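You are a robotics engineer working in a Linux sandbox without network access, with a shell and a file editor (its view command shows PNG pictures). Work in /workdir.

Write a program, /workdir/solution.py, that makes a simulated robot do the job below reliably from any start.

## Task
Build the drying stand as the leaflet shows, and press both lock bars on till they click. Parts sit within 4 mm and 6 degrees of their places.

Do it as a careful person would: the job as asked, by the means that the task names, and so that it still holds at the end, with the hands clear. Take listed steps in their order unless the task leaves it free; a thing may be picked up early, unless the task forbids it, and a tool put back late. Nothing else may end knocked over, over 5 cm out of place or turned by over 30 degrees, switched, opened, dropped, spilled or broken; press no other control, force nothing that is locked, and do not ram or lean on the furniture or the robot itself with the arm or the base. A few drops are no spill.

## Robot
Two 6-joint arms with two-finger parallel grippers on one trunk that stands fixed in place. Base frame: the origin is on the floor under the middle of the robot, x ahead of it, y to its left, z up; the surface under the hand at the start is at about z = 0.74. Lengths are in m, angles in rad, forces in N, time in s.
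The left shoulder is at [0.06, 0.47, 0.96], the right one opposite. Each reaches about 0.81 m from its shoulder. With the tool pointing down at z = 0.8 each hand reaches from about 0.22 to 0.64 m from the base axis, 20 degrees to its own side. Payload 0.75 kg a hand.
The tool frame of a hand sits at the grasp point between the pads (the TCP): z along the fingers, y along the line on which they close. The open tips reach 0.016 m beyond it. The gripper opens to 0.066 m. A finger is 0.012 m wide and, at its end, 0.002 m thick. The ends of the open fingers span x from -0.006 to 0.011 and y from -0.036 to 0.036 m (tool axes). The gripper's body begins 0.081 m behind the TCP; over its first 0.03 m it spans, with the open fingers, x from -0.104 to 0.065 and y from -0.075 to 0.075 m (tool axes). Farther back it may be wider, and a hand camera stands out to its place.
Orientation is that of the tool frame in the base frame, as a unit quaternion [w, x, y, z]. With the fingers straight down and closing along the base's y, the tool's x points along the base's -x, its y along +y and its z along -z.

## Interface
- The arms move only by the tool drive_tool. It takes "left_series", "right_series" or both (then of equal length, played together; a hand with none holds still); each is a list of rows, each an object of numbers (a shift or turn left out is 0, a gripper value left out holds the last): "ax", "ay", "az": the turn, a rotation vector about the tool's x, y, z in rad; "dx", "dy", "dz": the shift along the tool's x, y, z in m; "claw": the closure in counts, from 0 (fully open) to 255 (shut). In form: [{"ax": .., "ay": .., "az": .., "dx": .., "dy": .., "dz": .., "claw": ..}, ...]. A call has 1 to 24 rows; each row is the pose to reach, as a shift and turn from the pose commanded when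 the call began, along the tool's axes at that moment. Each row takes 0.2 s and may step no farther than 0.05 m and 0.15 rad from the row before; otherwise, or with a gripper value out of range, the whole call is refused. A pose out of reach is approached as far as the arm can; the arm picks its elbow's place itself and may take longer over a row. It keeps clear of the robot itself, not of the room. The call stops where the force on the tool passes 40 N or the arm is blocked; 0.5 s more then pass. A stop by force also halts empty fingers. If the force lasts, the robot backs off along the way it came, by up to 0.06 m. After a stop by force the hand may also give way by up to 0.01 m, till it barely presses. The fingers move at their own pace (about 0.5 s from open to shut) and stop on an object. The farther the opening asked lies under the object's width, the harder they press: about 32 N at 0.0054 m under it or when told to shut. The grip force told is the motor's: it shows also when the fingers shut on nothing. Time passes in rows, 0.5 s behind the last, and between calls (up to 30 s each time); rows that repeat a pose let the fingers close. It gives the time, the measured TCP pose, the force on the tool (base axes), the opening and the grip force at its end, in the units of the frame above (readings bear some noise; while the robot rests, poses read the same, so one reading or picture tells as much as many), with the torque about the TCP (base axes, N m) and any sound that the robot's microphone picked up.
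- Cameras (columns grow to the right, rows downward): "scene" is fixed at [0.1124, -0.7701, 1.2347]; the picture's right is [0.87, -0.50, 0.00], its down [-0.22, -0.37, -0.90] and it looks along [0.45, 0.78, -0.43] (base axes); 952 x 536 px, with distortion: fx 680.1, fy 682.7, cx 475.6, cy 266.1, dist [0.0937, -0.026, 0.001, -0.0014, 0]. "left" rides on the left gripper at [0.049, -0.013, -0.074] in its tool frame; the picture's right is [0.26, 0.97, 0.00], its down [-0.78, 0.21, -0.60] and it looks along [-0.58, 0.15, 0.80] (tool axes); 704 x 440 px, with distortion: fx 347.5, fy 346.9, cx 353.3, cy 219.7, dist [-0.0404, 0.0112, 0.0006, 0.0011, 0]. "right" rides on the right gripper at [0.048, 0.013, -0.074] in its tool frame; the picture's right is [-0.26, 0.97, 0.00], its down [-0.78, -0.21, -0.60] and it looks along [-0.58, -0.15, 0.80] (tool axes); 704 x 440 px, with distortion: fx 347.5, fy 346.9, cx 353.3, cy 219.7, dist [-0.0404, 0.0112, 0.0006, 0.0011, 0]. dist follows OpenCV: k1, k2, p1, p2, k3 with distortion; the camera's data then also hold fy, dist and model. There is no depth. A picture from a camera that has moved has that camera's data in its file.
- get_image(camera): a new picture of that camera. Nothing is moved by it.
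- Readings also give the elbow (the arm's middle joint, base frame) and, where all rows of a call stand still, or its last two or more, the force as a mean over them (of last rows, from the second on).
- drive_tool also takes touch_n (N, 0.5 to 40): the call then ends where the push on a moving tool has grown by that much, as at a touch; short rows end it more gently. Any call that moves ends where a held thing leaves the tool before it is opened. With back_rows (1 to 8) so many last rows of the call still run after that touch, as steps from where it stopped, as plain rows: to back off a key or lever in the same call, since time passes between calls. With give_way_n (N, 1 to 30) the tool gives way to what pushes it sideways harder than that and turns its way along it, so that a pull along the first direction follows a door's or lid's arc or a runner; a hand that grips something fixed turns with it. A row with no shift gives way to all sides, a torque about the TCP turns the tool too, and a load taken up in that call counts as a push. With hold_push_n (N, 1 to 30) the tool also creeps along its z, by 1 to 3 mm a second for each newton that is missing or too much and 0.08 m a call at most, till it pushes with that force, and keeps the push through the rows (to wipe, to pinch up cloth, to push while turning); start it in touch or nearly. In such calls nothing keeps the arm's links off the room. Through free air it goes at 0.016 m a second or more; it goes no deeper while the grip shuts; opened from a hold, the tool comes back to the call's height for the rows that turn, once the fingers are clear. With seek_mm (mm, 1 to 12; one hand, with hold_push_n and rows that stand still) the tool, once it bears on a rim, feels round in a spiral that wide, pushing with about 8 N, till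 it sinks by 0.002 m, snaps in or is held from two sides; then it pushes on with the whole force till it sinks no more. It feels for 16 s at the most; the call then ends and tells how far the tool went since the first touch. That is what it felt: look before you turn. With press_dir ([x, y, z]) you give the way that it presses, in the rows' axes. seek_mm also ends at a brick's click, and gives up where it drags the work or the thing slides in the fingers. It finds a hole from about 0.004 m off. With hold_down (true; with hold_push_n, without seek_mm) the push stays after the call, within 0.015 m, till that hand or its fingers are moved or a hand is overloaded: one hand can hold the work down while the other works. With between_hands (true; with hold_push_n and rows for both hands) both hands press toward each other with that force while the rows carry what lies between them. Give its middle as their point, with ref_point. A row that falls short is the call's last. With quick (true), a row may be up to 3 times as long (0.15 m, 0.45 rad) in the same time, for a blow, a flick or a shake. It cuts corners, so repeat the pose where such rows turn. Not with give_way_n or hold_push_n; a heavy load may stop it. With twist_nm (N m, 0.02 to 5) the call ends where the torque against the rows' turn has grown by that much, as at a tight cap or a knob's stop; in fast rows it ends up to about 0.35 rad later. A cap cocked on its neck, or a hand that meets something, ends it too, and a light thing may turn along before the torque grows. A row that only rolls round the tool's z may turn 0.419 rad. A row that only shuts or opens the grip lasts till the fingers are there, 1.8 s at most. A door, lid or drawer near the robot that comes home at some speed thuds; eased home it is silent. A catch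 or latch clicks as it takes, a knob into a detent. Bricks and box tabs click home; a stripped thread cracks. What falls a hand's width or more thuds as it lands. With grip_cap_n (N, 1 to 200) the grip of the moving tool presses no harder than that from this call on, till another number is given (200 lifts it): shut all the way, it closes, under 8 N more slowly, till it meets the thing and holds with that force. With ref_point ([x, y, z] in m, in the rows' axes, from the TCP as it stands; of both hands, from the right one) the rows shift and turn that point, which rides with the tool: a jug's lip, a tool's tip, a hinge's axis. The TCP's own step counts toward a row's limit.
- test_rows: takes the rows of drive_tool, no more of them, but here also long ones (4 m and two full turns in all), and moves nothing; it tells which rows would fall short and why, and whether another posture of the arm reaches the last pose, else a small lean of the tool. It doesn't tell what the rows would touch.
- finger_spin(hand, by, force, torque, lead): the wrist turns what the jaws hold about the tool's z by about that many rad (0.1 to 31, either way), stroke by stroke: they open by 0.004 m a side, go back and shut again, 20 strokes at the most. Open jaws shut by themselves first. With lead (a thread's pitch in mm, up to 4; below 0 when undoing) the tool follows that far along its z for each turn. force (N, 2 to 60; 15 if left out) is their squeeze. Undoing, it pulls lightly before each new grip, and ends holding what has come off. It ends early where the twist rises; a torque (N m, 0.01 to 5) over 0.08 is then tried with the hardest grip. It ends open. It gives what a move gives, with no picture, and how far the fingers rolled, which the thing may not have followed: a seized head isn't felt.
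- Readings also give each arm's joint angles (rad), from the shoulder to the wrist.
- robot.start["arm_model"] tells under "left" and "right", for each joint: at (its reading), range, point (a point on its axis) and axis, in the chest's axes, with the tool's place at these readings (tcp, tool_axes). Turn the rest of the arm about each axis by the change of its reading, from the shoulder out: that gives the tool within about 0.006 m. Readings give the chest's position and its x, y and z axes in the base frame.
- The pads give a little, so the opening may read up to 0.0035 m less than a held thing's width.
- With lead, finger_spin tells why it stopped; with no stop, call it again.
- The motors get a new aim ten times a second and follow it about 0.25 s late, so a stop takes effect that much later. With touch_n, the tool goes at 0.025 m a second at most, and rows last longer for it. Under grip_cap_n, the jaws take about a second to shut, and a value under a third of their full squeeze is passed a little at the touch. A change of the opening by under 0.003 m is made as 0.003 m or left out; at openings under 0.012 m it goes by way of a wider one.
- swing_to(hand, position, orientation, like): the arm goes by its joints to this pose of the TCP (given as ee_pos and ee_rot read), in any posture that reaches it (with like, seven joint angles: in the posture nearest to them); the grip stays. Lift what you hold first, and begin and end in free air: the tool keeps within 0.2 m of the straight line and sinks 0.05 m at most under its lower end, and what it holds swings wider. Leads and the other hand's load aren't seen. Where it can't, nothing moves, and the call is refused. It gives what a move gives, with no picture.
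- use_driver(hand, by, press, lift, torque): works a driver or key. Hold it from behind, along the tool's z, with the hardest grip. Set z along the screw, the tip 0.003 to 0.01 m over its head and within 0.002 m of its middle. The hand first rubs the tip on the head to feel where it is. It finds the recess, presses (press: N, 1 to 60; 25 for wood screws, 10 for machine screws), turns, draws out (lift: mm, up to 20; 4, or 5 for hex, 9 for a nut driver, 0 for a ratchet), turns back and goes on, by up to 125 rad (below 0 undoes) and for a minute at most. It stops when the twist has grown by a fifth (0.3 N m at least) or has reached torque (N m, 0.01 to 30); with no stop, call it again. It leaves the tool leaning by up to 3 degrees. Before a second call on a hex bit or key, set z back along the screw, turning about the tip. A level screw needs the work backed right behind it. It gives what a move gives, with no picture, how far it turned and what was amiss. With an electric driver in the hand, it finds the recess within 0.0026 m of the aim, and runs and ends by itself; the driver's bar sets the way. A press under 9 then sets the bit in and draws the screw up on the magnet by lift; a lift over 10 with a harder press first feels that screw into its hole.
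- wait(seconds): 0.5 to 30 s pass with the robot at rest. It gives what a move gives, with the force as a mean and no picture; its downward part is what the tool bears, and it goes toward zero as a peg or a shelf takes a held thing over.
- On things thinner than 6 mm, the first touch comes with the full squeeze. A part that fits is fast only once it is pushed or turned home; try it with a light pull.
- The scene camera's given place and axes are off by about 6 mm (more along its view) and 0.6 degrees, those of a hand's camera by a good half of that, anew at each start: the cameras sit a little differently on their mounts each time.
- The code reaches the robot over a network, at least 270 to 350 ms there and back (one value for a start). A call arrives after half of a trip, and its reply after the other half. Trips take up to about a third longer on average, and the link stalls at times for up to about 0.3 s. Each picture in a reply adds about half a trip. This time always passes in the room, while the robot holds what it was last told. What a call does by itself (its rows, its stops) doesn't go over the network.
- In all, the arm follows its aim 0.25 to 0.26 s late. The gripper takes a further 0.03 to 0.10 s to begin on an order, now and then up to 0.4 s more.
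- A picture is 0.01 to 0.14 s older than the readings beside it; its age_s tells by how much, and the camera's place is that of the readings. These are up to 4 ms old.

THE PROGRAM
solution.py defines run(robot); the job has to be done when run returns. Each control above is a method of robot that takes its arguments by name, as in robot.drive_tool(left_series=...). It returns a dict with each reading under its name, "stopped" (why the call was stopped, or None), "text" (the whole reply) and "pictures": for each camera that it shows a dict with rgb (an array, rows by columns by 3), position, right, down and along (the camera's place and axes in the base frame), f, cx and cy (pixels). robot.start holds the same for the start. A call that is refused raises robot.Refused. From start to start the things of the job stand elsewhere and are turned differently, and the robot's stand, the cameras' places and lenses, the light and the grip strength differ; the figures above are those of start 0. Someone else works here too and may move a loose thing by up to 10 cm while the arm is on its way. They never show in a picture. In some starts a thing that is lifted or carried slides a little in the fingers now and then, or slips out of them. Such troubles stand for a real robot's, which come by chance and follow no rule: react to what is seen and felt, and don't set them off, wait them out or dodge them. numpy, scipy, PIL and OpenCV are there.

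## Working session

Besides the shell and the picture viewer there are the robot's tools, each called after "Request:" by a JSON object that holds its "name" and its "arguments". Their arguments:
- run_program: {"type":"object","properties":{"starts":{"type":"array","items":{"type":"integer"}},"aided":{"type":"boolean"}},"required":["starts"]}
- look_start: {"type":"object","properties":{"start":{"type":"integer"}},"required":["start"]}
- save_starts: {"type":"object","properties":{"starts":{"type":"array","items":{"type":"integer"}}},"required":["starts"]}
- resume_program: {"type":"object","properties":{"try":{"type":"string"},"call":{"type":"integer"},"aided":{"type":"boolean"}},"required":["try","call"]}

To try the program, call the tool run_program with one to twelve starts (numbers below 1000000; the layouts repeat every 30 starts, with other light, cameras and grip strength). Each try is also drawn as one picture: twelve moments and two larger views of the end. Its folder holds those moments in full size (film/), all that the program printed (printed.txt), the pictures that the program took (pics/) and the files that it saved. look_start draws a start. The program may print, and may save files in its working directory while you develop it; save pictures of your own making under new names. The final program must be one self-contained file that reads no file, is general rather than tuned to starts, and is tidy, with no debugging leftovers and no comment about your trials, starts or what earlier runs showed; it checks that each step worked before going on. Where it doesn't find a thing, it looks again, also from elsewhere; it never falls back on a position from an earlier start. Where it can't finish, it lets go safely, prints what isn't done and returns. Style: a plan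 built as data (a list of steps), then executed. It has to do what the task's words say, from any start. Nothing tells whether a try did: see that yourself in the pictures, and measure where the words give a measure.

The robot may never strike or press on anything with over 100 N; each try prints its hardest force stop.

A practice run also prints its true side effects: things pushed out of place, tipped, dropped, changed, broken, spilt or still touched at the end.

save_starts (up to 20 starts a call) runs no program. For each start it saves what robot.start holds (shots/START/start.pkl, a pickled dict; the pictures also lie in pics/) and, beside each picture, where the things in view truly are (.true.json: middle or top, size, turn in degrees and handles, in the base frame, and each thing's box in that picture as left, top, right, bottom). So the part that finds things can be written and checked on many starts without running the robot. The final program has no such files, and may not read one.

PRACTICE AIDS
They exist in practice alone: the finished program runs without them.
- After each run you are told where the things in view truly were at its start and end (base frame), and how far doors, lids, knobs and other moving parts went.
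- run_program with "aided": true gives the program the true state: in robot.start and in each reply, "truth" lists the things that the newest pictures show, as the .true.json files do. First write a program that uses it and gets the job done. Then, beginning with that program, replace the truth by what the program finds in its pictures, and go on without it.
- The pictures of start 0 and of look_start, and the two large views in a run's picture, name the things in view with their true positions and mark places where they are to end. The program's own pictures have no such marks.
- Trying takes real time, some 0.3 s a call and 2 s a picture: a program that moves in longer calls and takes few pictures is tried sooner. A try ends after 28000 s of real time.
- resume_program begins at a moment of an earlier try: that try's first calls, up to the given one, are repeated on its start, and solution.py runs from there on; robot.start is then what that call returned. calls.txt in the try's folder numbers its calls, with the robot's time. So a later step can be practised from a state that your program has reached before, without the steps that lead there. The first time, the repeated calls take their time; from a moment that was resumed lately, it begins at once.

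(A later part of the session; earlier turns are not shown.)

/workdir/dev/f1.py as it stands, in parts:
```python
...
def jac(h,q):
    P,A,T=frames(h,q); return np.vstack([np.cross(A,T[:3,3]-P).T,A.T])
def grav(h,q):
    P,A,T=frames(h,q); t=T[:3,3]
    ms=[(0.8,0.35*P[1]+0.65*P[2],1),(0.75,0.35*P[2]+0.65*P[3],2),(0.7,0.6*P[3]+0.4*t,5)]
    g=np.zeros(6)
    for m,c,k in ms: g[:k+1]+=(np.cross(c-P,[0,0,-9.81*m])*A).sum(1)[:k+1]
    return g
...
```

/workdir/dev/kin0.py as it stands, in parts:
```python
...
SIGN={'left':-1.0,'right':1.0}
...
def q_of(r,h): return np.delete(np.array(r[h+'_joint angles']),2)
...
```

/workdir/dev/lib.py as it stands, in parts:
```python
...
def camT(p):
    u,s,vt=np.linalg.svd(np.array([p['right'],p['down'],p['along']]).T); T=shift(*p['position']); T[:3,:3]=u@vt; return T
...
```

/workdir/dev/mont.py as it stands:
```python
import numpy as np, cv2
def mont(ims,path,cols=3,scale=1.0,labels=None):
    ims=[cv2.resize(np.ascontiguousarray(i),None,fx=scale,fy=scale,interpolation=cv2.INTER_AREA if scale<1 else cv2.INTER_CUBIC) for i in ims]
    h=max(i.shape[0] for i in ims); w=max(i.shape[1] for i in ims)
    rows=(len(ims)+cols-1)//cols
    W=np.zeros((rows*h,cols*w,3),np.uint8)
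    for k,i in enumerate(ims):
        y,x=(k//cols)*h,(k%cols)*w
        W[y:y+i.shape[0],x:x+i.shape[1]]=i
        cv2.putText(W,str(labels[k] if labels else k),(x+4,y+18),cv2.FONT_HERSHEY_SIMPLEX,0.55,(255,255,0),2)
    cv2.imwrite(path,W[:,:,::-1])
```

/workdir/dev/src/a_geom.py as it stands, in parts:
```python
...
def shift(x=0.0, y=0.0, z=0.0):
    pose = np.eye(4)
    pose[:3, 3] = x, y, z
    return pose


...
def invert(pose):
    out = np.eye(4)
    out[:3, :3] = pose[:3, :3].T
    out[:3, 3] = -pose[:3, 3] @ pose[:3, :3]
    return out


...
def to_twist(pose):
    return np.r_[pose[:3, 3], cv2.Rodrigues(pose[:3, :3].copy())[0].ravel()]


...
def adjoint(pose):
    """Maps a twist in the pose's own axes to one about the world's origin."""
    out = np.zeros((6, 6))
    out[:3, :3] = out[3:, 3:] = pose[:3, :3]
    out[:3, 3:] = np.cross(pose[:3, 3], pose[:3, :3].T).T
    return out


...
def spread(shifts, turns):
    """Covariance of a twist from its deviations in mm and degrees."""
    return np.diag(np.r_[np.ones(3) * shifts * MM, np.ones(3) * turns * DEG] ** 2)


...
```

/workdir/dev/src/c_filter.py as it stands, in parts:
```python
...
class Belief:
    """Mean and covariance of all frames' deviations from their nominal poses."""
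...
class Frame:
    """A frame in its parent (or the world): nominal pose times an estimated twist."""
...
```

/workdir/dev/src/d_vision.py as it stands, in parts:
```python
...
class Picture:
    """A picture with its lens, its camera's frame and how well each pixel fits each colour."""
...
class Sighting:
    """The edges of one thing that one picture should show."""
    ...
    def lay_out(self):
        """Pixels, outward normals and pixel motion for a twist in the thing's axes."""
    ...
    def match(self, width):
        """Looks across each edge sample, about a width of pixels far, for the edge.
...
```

View /workdir/dev/v.png

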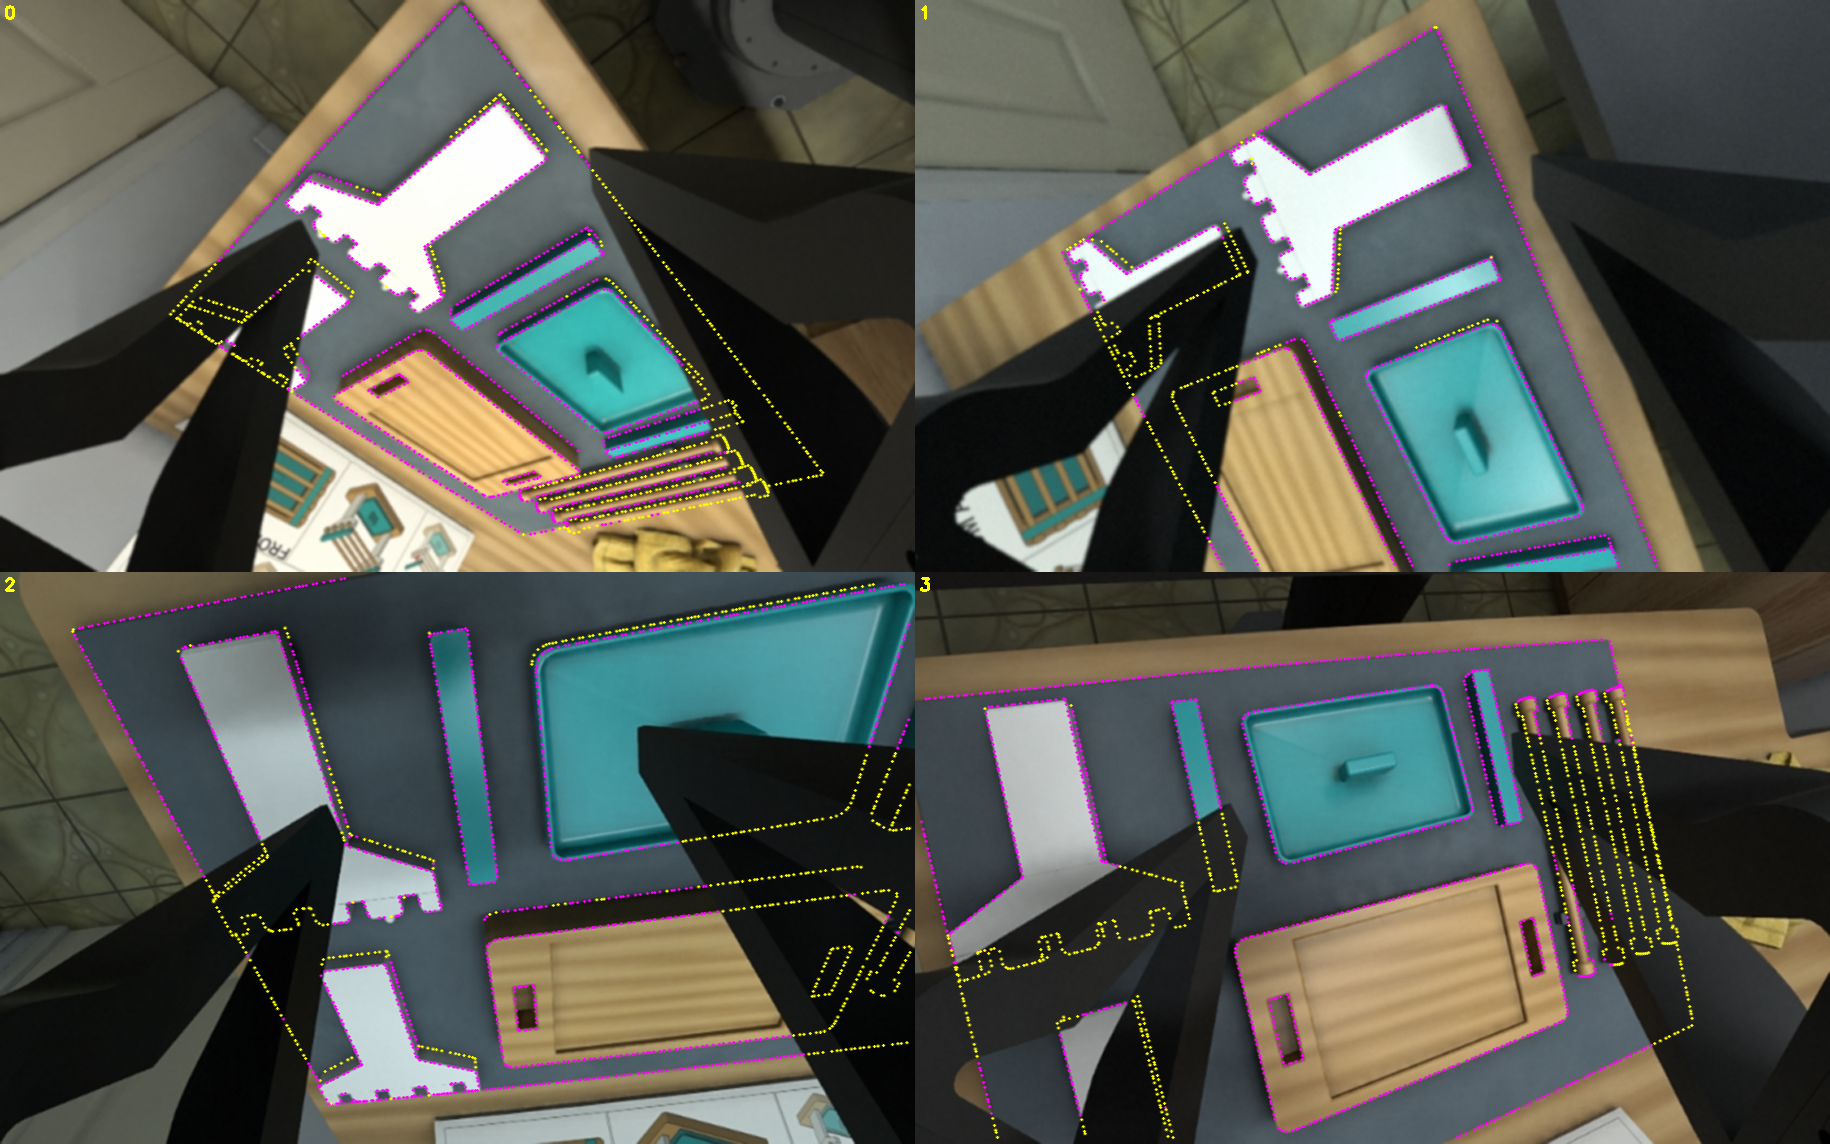

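```bash
cd /workdir/dev; cat > c2.py <<'EOF'
from lib import *
G={}
for s in (0,2,4,7):
    d=pickle.load(open(f'data/cal{s}.pkl','rb')); out,pp=pickle.load(open(f'data/fine{s}.pkl','rb'))
    B=Belief(); parts=[]
    for k,T in pp: f=Frame(B,T,shape=SHAPES[k]); f.kind=k; parts.append(f)
    for l,(T,_) in zip(d['log'],out):
        pic=Picture(l['pic'],Frame(B,T))
        for p in parts:
            S=Sighting(pic,p,parts)
            if len(S)<5 or p.kind=='rail': continue
            S.match(1.5); u,n,m=S.lay_out(); a=np.einsum('ni,nij->nj',n,m)[:,:3]
            for P,t,aa,f,r,tr in zip(S.points,S.tangents,a,S.found,S.miss,S.trust):
                if f<0.6 or tr<1: continue
                sg=np.array([np.sign(P[0]),np.sign(P[1]),1]); P=P*sg; t=t*sg; aa=aa*sg
                key=(p.kind,tuple((abs(t)).round(1).tolist()),tuple(((P-t*(P@t))*1e3).round(1).tolist()))
                G.setdefault(key,[]).append(np.r_[aa*1e-3,r])
for k in sorted(G):
    A=np.array(G[k])
    if len(A)<150: continue
    H=A[:,:3].T@A[:,:3]+np.eye(3)*2; x=np.linalg.solve(H,A[:,:3].T@A[:,3]); print(k,len(A),x.round(2),'rms %.2f'%np.std(A[:,:3]@x-A[:,3]))
EOF
python3 c2.py; cat > c3.py <<'EOF'
from lib import *
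import f1, kin0
def data(s,h):
    d=pickle.load(open(f'data/cal{s}.pkl','rb')); out,pp=pickle.load(open(f'data/fine{s}.pkl','rb'))
    R=[];pq=None
    E=camT(dict(position=[0.0483,0.013*kin0.SIGN[h],-0.0738],right=[-0.2564*kin0.SIGN[h],0.9666,0],along=[-0.5762,-0.153*kin0.SIGN[h],0.8028],down=np.cross([-0.5762,-0.153*kin0.SIGN[h],0.8028],[-0.2564*kin0.SIGN[h],0.9666,0])))
    for l,(T,C) in zip(d['log'],out):
        if l['hand']!=h: continue
        q=kin0.q_of(l['r2'],h); Tr=camT(l['pic'])@invert(E); Tt=T@invert(E)
        e=to_twist(invert(Tr)@Tt); A=adjoint(E); C=A@C@A.T
        J=np.kron(np.eye(2),Tr[:3,:3].T)@f1.jac(h,q); g=f1.grav(h,q)
        sg=np.sign(q-pq) if pq is not None else np.zeros(6); pq=q
        R.append(dict(e=e,C=C,J=J,g=g,q=q,sg=sg,T=Tr,E=E))
    return R
def fit(R,names,show=False):
    bas={'off':lambda r:r['J']*0.03,'mount':lambda r:adjoint(r['E'])@np.diag([.004]*3+[.008]*3),'tool':lambda r:np.diag([.004]*3+[.04]*3),
     'root':lambda r:adjoint(invert(r['T'])@shift(0.4,0,0.9))@np.diag([.02]*3+[.03]*3),
     'roott':lambda r:adjoint(invert(r['T']))[:,:3]*0.02,
     'flex':lambda r:r['J']*r['g']*np.array([0,.003,.003,.03,.03,0]),'lash':lambda r:r['J']*r['sg']*0.005,'glash':lambda r:r['J']*np.tanh(r['g']/0.03)*0.005,
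     'gain':lambda r:r['J']*r['q']*0.02,'sin':lambda r:np.c_[r['J']*np.sin(r['q']),r['J']*np.cos(r['q'])]*0.01,'sin2':lambda r:np.c_[r['J']*np.sin(2*r['q']),r['J']*np.cos(2*r['q'])]*0.01,
     'roff':lambda r:np.r_[np.zeros((3,6)),r['J'][3:]]*0.03}
    A=[];b=[];Ws=[]
    for r in R:
        W=np.linalg.inv(np.linalg.cholesky(r['C']+spread(0.3,0.05))); M=np.hstack([bas[n](r) for n in names]); A.append(M); b.append(r['e']); Ws.append(W)
    WA=np.vstack([W@M for W,M in zip(Ws,A)]); Wb=np.concatenate([W@e for W,e in zip(Ws,b)])
    H=WA.T@WA+np.eye(WA.shape[1]); x=np.linalg.solve(H,WA.T@Wb); res=np.array(b)-np.array(A)@x
    ev=((WA@x-Wb)**2).sum()+x@x+np.linalg.slogdet(H)[1]
    if show:
        i=0
        for n in names: k=bas[n](R[0]).shape[1]; print(' ',n,x[i:i+k].round(1),end=''); i+=k
        print()
    return np.r_[res[:,:3].std(0)*1e3,res[:,3:].std(0)/DEG,ev]
D=[data(s,h) for s in (0,2,4,7) for h in ('left','right')]
if __name__=='__main__':
  for names in (['off','mount'],['off','mount','roott'],['off','mount','root'],['off','mount','roott','tool'],['off','mount','roff'],['off','mount','flex'],['off','mount','roott','flex'],['off','mount','roott','flex','lash'],['off','mount','roott','flex','glash'],['off','mount','roott','flex','gain'],['off','mount','roott','flex','sin'],['off','mount','roott','flex','sin2'],['off','mount','roott','flex','roff']):
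    print(names,np.mean([fit(R,names) for R in D],0).round(2))
EOF
python3 c3.py
```

```text
('bar', (0.0, 0.0, 0.0), (0.0, 65.0, 14.0)) 152 [ 0.    0.25 -0.5 ] rms 0.28
('bar', (0.0, 0.0, 1.0), (8.0, 65.0, 0.0)) 787 [-0.9  -0.65  0.  ] rms 0.73
('bar', (0.0, 1.0, 0.0), (8.0, 0.0, 0.0)) 6046 [-0.16  0.   -0.03] rms 0.32
('bar', (0.0, 1.0, 0.0), (8.0, 0.0, 14.0)) 16140 [ 0.05 -0.   -0.34] rms 0.31
('bar', (1.0, 0.0, 0.0), (0.0, 65.0, 0.0)) 204 [-0.   -0.32 -0.51] rms 0.75
('bar', (1.0, 0.0, 0.0), (0.0, 65.0, 14.0)) 1635 [ 0.    0.04 -0.36] rms 0.46
('base', (0.0, 1.0, 0.0), (93.5, 0.0, 24.0)) 1914 [ 0.06 -0.   -0.85] rms 0.46
('base', (0.0, 1.0, 0.0), (106.5, 0.0, 24.0)) 1880 [ 0.21 -0.   -1.1 ] rms 0.46
('base', (0.0, 1.0, 0.0), (120.0, 0.0, 0.0)) 1425 [0.1  0.   0.24] rms 0.30
('base', (0.0, 1.0, 0.0), (120.0, 0.0, 24.0)) 4984 [0.22 0.   0.03] rms 0.32
('base', (0.3, 1.0, 0.0), (126.5, 33.9, 24.0)) 442 [ 0.24  0.06 -0.01] rms 0.39
('base', (0.7, 0.7, 0.0), (90.5, 90.5, 24.0)) 449 [0.16 0.16 0.02] rms 0.43
('base', (1.0, 0.0, 0.0), (0.0, 22.5, 24.0)) 1440 [-0.    0.14 -0.87] rms 0.44
('base', (1.0, 0.0, 0.0), (0.0, 66.0, 0.0)) 3417 [-0.   -0.13 -0.44] rms 0.42
('base', (1.0, 0.0, 0.0), (0.0, 66.0, 24.0)) 11494 [-0.    0.13  0.07] rms 0.35
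('base', (1.0, 0.3, 0.0), (24.0, 89.6, 0.0)) 189 [-0.04 -0.14 -0.08] rms 0.35
('base', (1.0, 0.3, 0.0), (24.0, 89.6, 24.0)) 355 [0.07 0.26 0.06] rms 0.35
('board', (0.0, 1.0, 0.0), (195.0, 0.0, -6.0)) 395 [0.16 0.   0.65] rms 0.46
('board', (0.0, 1.0, 0.0), (195.0, 0.0, 0.0)) 15197 [-0.02 -0.   -0.6 ] rms 0.39
('board', (1.0, 0.0, 0.0), (0.0, 280.0, 0.0)) 7317 [-0.    0.27 -0.87] rms 0.43
('tray', (0.0, 1.0, 0.0), (80.0, 0.0, 0.0)) 660 [-0.34 -0.    1.52] rms 1.01
('tray', (0.0, 1.0, 0.0), (80.0, 0.0, 12.0)) 6116 [0.13 0.   0.86] rms 0.48
('tray', (0.3, 1.0, 0.0), (86.4, 23.1, 12.0)) 622 [0.33 0.09 0.71] rms 0.49
('tray', (0.7, 0.7, 0.0), (65.0, 65.0, 12.0)) 492 [0.35 0.35 0.47] rms 0.42
('tray', (1.0, 0.0, 0.0), (0.0, 55.0, 0.0)) 435 [ 0.   -1.13 -0.78] rms 1.11
('tray', (1.0, 0.0, 0.0), (0.0, 55.0, 12.0)) 8284 [0.   0.22 0.62] rms 0.42
('tray', (1.0, 0.3, 0.0), (18.6, 69.3, 12.0)) 578 [0.1  0.36 0.57] rms 0.45
('upright', (0.0, 0.0, 1.0), (6.0, 10.5, 0.0)) 549 [ 0.07  0.12 -0.  ] rms 0.32
('upright', (0.0, 0.0, 1.0), (6.0, 21.5, 0.0)) 628 [ 0.01 -0.1  -0.  ] rms 0.23
('upright', (0.0, 0.0, 1.0), (6.0, 22.0, 0.0)) 8716 [ 0.03  0.19 -0.  ] rms 0.32
('upright', (0.0, 0.0, 1.0), (6.0, 42.5, 0.0)) 601 [ 0.02  0.19 -0.  ] rms 0.30
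('upright', (0.0, 0.0, 1.0), (6.0, 53.5, 0.0)) 504 [-0.02 -0.02 -0.  ] rms 0.25
('upright', (0.0, 0.0, 1.0), (6.0, 65.0, 0.0)) 1952 [-0.09  0.18 -0.  ] rms 0.32
('upright', (0.0, 0.6, 0.8), (6.0, -63.5, 53.0)) 245 [ 0.01 -0.05  0.04] rms 0.24
('upright', (0.0, 0.6, 0.8), (6.0, -44.7, 37.2)) 239 [ 0.02 -0.01  0.01] rms 0.28
('upright', (0.0, 0.6, 0.8), (6.0, 82.4, 68.7)) 230 [0.03 0.11 0.09] rms 0.29
('upright', (0.0, 0.6, 0.8), (6.0, 101.3, 84.4)) 189 [0.09 0.21 0.17] rms 0.30
('upright', (0.0, 0.9, 0.5), (6.0, -39.9, 71.5)) 3352 [-0.31  0.06 -0.11] rms 0.31
('upright', (0.0, 1.0, 0.0), (6.0, 0.0, -0.0)) 1303 [-1.21  0.    0.36] rms 0.36
('upright', (0.0, 1.0, 0.0), (6.0, 0.0, 144.0)) 1417 [ 0.1  -0.   -0.09] rms 0.29
('upright', (0.0, 1.0, 0.0), (6.0, 0.0, 158.0)) 1947 [ 0.42  0.   -0.19] rms 0.41
['off', 'mount'] [  1.32   1.24   0.89   0.19   0.19   0.13 945.36]
['off', 'mount', 'roott'] [  0.58   0.49   0.47   0.12   0.14   0.06 318.34]
['off', 'mount', 'root'] [  0.44   0.36   0.38   0.08   0.1    0.06 232.18]
['off', 'mount', 'roott', 'tool'] [  0.58   0.49   0.47   0.12   0.14   0.06 325.6 ]
['off', 'mount', 'roff'] [  1.07   1.     0.75   0.11   0.12   0.07 660.74]
['off', 'mount', 'flex'] [  1.25   1.13   0.77   0.19   0.2    0.1  817.84]
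['off', 'mount', 'roott', 'flex'] [  0.58   0.47   0.46   0.11   0.14   0.06 324.82]
['off', 'mount', 'roott', 'flex', 'lash'] [  0.55   0.44   0.45   0.11   0.13   0.06 343.74]
['off', 'mount', 'roott', 'flex', 'glash'] [  0.57   0.46   0.46   0.11   0.13   0.06 329.64]
['off', 'mount', 'roott', 'flex', 'gain'] [  0.56   0.45   0.44   0.11   0.13   0.06 343.17]
['off', 'mount', 'roott', 'flex', 'sin'] [  0.54   0.44   0.43   0.11   0.13   0.06 341.14]
['off', 'mount', 'roott', 'flex', 'sin2'] [  0.54   0.45   0.43   0.11   0.13   0.06 356.  ]
['off', 'mount', 'roott', 'flex', 'roff'] [  0.47   0.38   0.44   0.09   0.12   0.07 297.95]
```

```bash
cd /workdir && ls && ls dev dev/src dev/data
```

```text
dev
pics
runs
shots
solution.py
start0
dev:
all.txt
c1.py
c2.py
c3.py
data
drv0.py
f1.py
f2.py
f3.py
f4.py
fg.py
g1.py
kin0.py
leaf.png
lib.py
m0.png
m1.png
m2.png
m3.png
m4.png
mont.py
plot.py
src
t.py
v.png
v0.py
v1.py
z0.png

dev/data:
cal0.pkl
cal2.pkl
cal4.pkl
cal7.pkl
coarse0.pkl
coarse2.pkl
coarse4.pkl
coarse7.pkl
fine0.pkl
fine2.pkl
fine4.pkl
fine7.pkl
id2.pkl
id28.pkl
id9.pkl

dev/src:
a_geom.py
b_shapes.py
c_filter.py
d_vision.py
```

```bash
cd /workdir/dev && cat src/a_geom.py src/b_shapes.py
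```

```text
"""Builds the drying stand: tray, two uprights, four rails, two lock bars.

The poses of the parts, the cameras and the arms' reading errors are kept in
one Kalman filter that is fed by matching the parts' outlines to pictures.
The job is a list of steps (PLAN, at the end); each step is looked at before
it is done and checked afterwards.
"""
import itertools

import cv2
import numpy as np
from scipy.spatial import ConvexHull

cv2.setNumThreads(1)

MM = 0.001
DEG = np.pi / 180
TABLE_Z = 0.74
UP = np.array([0.0, 0.0, 1.0])


# --------------------------------------------------------------------------
# Poses (4 x 4 matrices) and twists (shift, turn)
# --------------------------------------------------------------------------

def shift(x=0.0, y=0.0, z=0.0):
    pose = np.eye(4)
    pose[:3, 3] = x, y, z
    return pose


def turn(axis, angle):
    i, j = {"x": (1, 2), "y": (2, 0), "z": (0, 1)}[axis]
    pose = np.eye(4)
    pose[i, i] = pose[j, j] = np.cos(angle)
    pose[j, i] = np.sin(angle)
    pose[i, j] = -pose[j, i]
    return pose


def invert(pose):
    out = np.eye(4)
    out[:3, :3] = pose[:3, :3].T
    out[:3, 3] = -pose[:3, 3] @ pose[:3, :3]
    return out


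def from_twist(twist):
    pose = shift(*twist[:3])
    pose[:3, :3] = cv2.Rodrigues(np.array(twist[3:], float))[0]
    return pose


def to_twist(pose):
    return np.r_[pose[:3, 3], cv2.Rodrigues(pose[:3, :3].copy())[0].ravel()]


def apply(pose, points):
    return np.asarray(points, float) @ pose[:3, :3].T + pose[:3, 3]


def adjoint(pose):
    """Maps a twist in the pose's own axes to one about the world's origin."""
    out = np.zeros((6, 6))
    out[:3, :3] = out[3:, 3:] = pose[:3, :3]
    out[:3, 3:] = np.cross(pose[:3, 3], pose[:3, :3].T).T
    return out


def between(start, end, share):
    return start @ from_twist(share * to_twist(invert(start) @ end))


def apart(one, other):
    """Distance and angle between two poses."""
    twist = to_twist(invert(one) @ other)
    return np.linalg.norm(twist[:3]), np.linalg.norm(twist[3:])


def heading(pose, axis=0):
    return np.arctan2(pose[1, axis], pose[0, axis])


def wrap(angle):
    return (angle + np.pi) % (2 * np.pi) - np.pi


def unit(vectors):
    return vectors / (np.linalg.norm(vectors, axis=-1, keepdims=True) + 1e-12)


def dot(one, other):
    return (one * other).sum(-1)


def step(value):
    return 0.5 + 0.5 * np.tanh(0.5 * value)


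def spread(shifts, turns):
    """Covariance of a twist from its deviations in mm and degrees."""
    return np.diag(np.r_[np.ones(3) * shifts * MM, np.ones(3) * turns * DEG] ** 2)


def own_axes(pose, covariance):
    """A twist's covariance, given along the world's axes, along the pose's."""
    both = np.kron(np.eye(2), pose[:3, :3])
    return both.T @ covariance @ both


# --------------------------------------------------------------------------
# The parts' shapes
# --------------------------------------------------------------------------

BOARD = np.array([390, 560, 6]) * MM
BASE = np.array([240, 132, 24]) * MM
TRAY = np.array([160, 110, 12]) * MM
HANDLE = np.array([40, 10, 28]) * MM
BAR = np.array([16, 130, 14]) * MM
SLOT_X = 100 * MM
RECESS_DEPTH = 4 * MM
UPRIGHT_THICK = 12 * MM
STEM_WIDTH = 44 * MM
UPRIGHT_TOP = 158 * MM
PEG_HEIGHT = 7 * MM
NOTCH_Z = 144 * MM
NOTCH_Y = np.array([-48, -16, 16, 48]) * MM
RAIL_RADIUS = 5 * MM
KNOB_RADIUS = 8 * MM
SAMPLE_STEP = 1.5 * MM


def rectangle(length, width, radius=0.0):
    """Counter-clockwise outline, with rounded corners if a radius is given."""
    points = []
    for quarter, signs in enumerate([(1, 1), (-1, 1), (-1, -1), (1, -1)]):
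        centre = np.multiply(signs, [length / 2 - radius, width / 2 - radius])
        for angle in (quarter + np.linspace(0, 1, 4 if radius else 1)) * np.pi / 2:
            points.append(centre + radius * np.array([np.cos(angle), np.sin(angle)]))
    return np.array(points)


def lift(outline, height):
    return np.c_[outline, np.full(len(outline), height)]


def corners(xs, ys, zs):
    return np.array(list(itertools.product(xs, ys, zs)), float)


def along(start, end, spacing=SAMPLE_STEP):
    count = max(1, round(np.linalg.norm(end - start) / spacing))
    return start + np.outer((np.arange(count) + 0.5) / count, end - start)


def thinning_rank(count):
    """Numbers in [0, 1) such that those below any bound lie evenly spread."""
    return np.arange(count) * 0.6180339887 % 1


class Shape:
    """Edge samples, rods and convex solids of a rigid thing, in its own axes.

    An edge sample holds its point, its tangent, the normals of the two faces
    that meet there and a vector across each of these faces.
    """

    def __init__(self, colour=None, margin=0.0):
        self.colour = colour
        self.margin = margin
        self.edges = np.zeros((0, 6, 3))
        self.is_rim = np.zeros(0, bool)
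        self.rods = []
        self.planes = np.zeros((0, 12, 4))
        self.vertices = np.zeros((0, 3))

    def edge(self, start, end, normals, across, rim=False):
        rest = [unit(end - start), *normals, *across]
        samples = np.array([[point, *rest] for point in along(start, end)])
        self.edges = np.concatenate([self.edges, samples])
        self.is_rim = np.r_[self.is_rim, np.full(len(samples), rim)]

    def solid(self, points):
        planes = np.unique(ConvexHull(points).equations.round(6), axis=0)
        self.planes = np.concatenate([self.planes, [np.resize(planes, (12, 4))]])
        self.vertices = np.concatenate([self.vertices, points])
        return self

    def slab(self, outline, low, high, frame=np.eye(4)):
        return self.solid(apply(frame, np.r_[lift(outline, low), lift(outline, high)]))

    def prism(self, outline, low, high, frame=np.eye(4)):
        axis = frame[:3, 2]
        rise = axis * (high - low)
        ring = apply(frame, lift(outline, low))
        for before, start, end in zip(np.roll(ring, 1, 0), ring, np.roll(ring, -1, 0)):
            out, out_before = unit(np.cross([end - start, start - before], axis))
            across = -out * min(30 * MM, np.ptp(ring @ out))
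            self.edge(start, end, (-axis, out), (across, rise))
            self.edge(start + rise, end + rise, (axis, out), (across, -rise))
            if out @ out_before < 0.75:
                self.edge(start, start + rise, (out_before, out), (before - start, end - start))
        return self

    def block(self, size, radius=0.0, low=0.0):
        self.prism(rectangle(*size[:2], radius), low, size[2])
        return self.slab(rectangle(*size[:2], radius)[[0, 3, 4, 7, 8, 11, 12, 15] if radius else ...], low, size[2])

    def pocket(self, outline, height, depth):
        ring = lift(outline, height)
        for start, end in zip(ring, np.roll(ring, -1, 0)):
            out = unit(np.cross(end - start, UP))
            self.edge(start, end, (UP, -out), (out * 10 * MM, -UP * depth), rim=True)

    def rod(self, start, end, radius):
        """A cylinder along x."""
        self.rods.append((start, end, radius))
        angles = np.arange(8) * np.pi / 4
        return self.slab(radius * np.c_[np.cos(angles), np.sin(angles)], start, end, turn("y", np.pi / 2))

    def outline(self, eye):
        """The edges that face an eye, as columns: point, tangent, vector across
        the face within, across the face beyond, difference of their normals,
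        whether the shape ends there, and a rank for thinning."""
        point, tangent, normal_a, normal_b, across_a, across_b = self.edges.transpose(1, 0, 2)
        sees_a, sees_b = dot(normal_a, eye - point) > 0, dot(normal_b, eye - point) > 0
        both = (sees_a & sees_b)[:, None]
        columns = [point, tangent, np.where(sees_a[:, None], across_a, across_b), across_b * both,
                   np.where(self.is_rim[:, None], normal_a, (normal_a - normal_b) * both),
                   ~both[:, 0] & ~self.is_rim, thinning_rank(len(point))]
        parts = [[column[sees_a | sees_b] for column in columns]]
        axis = np.array([1.0, 0.0, 0.0])
        radial = eye * [0, 1, 1]
        toward, side = unit(radial), unit(np.cross(axis, radial))
        for start, end, radius in self.rods:
            near = min(radius / (np.linalg.norm(radial) + 1e-9), 0.9)
            lines = []
            for sign in (1, -1):
                out = radius * (near * toward + sign * np.sqrt(1 - near ** 2) * side)
                lines.append((along(axis * start, axis * end) + out, axis, -2 * out))
            if start * end > 0:
                tip = max(start, end, key=abs)
                bulge = -toward if (eye[0] - tip) * tip > 0 else toward
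                for angle in np.linspace(-0.9, 0.9, 9):
                    out = np.cos(angle) * bulge + np.sin(angle) * side
                    rim = axis * tip + (radius - 1.0 * MM) * out
                    lines.append((rim[None], np.cross(axis, out), -axis * np.sign(tip) * (end - start)))
            for points, direction, across in lines:
                zero = np.zeros_like(points)
                parts.append([points, zero + direction, zero + across, zero, zero,
                              np.ones(len(points), bool), thinning_rank(len(points))])
        return [np.concatenate(column) for column in zip(*parts)]


def base_shape():
    shape = Shape("wood").block(BASE, 8 * MM)
    for side in (1, -1):
        shape.pocket(rectangle(13 * MM, 45 * MM) + [side * SLOT_X, 0], BASE[2], BASE[2])
    return shape


def tray_shape():
    shape = Shape("teal").block(TRAY, 8 * MM)
    return shape.slab(rectangle(*HANDLE[:2]), 0, HANDLE[2])


def upright_shape():
    half = [(22, 0), (22, 106), (65, 130), (65, 158)]
    for notch in (48, 16):
        half += [(notch + 8, 158), (notch + 5.5, 155), (notch + 5.5, 144),
                 (notch - 5.5, 144), (notch - 5.5, 155), (notch - 8, 158)]
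    frame = turn("y", np.pi / 2) @ turn("z", np.pi / 2)
    faces = (-UPRIGHT_THICK / 2, UPRIGHT_THICK / 2, frame)

    def mirrored(points):
        return np.r_[points, np.multiply(points, [-1, 1])[::-1]] * MM

    shape = Shape("white").prism(mirrored(half), *faces)
    shape.slab(mirrored(half[:2]), *faces).slab(mirrored(half[1:3] + [(65, 144)]), *faces)
    for middle, width in [(0, 21), (32, 21), (-32, 21), (59.25, 11.5), (-59.25, 11.5)]:
        shape.slab((rectangle(width, 14) + [middle, 150]) * MM, *faces)
    return shape


def rail_shape():
    shape = Shape("wood").rod(-110 * MM, 110 * MM, RAIL_RADIUS)
    return shape.rod(110 * MM, 122 * MM, KNOB_RADIUS).rod(-122 * MM, -110 * MM, KNOB_RADIUS)


def board_shape():
    shape = Shape("grey").prism(rectangle(*BOARD[:2]), -BOARD[2], 0.0)
    shape.vertices = lift(rectangle(*BOARD[:2]), 0.0)
    return shape


FINGER = dict(tip_top=[5.0, 0, 16], tip_low=[-5.0, 0, 16], low=[-13.5, 0, -49], top=[21, 0, -44],
              tip_out=[5.0, 2, 16], top_out=[19.5, 20, -42])


def finger_shape(side):
    """One finger in the tool's axes, with its pad at y = 0."""
    flip = np.array([1, side, 1]) * MM
    at = {name: np.multiply(point, flip) for name, point in FINGER.items()}
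    shape = Shape("dark", margin=1.2 * MM)
    pad = np.array([0.0, -side, 0.0])
    front = unit(np.cross(at["top"] - at["tip_top"], [0, 1, 0]))
    back = unit(np.cross([0, 1, 0], at["low"] - at["tip_low"]))
    outer = unit(np.cross([side, 0, 0], at["top_out"] - at["tip_out"]))
    wide = 10 * MM
    shape.edge(at["tip_top"], at["tip_low"], (pad, UP), (-UP * wide, -pad * wide))
    shape.edge(at["tip_low"], at["low"], (pad, back), (-back * wide, -pad * wide))
    shape.edge(at["tip_out"], at["top_out"], (front, outer), (pad * wide, -front * wide))
    profile = [at[name] for name in ("tip_top", "tip_low", "low", "top")]
    thick = [np.array([0, 2 + 18 * (16 - point[2] / MM) / 58, 0]) * flip for point in profile]
    shape.solid(np.r_[profile, np.add(profile, thick)])
    knuckle = [(20, -42), (28, -50), (31, -57), (29, -63), (18, -80), (-18, -80), (-13, -49)]
    return shape.solid(np.array([(x, y, z) for x, z in knuckle for y in (0, 22)]) * flip)


SHAPES = {"base": base_shape(), "tray": tray_shape(), "upright": upright_shape(), "rail": rail_shape(),
          "bar": Shape("teal").block(BAR), "board": board_shape()}
```

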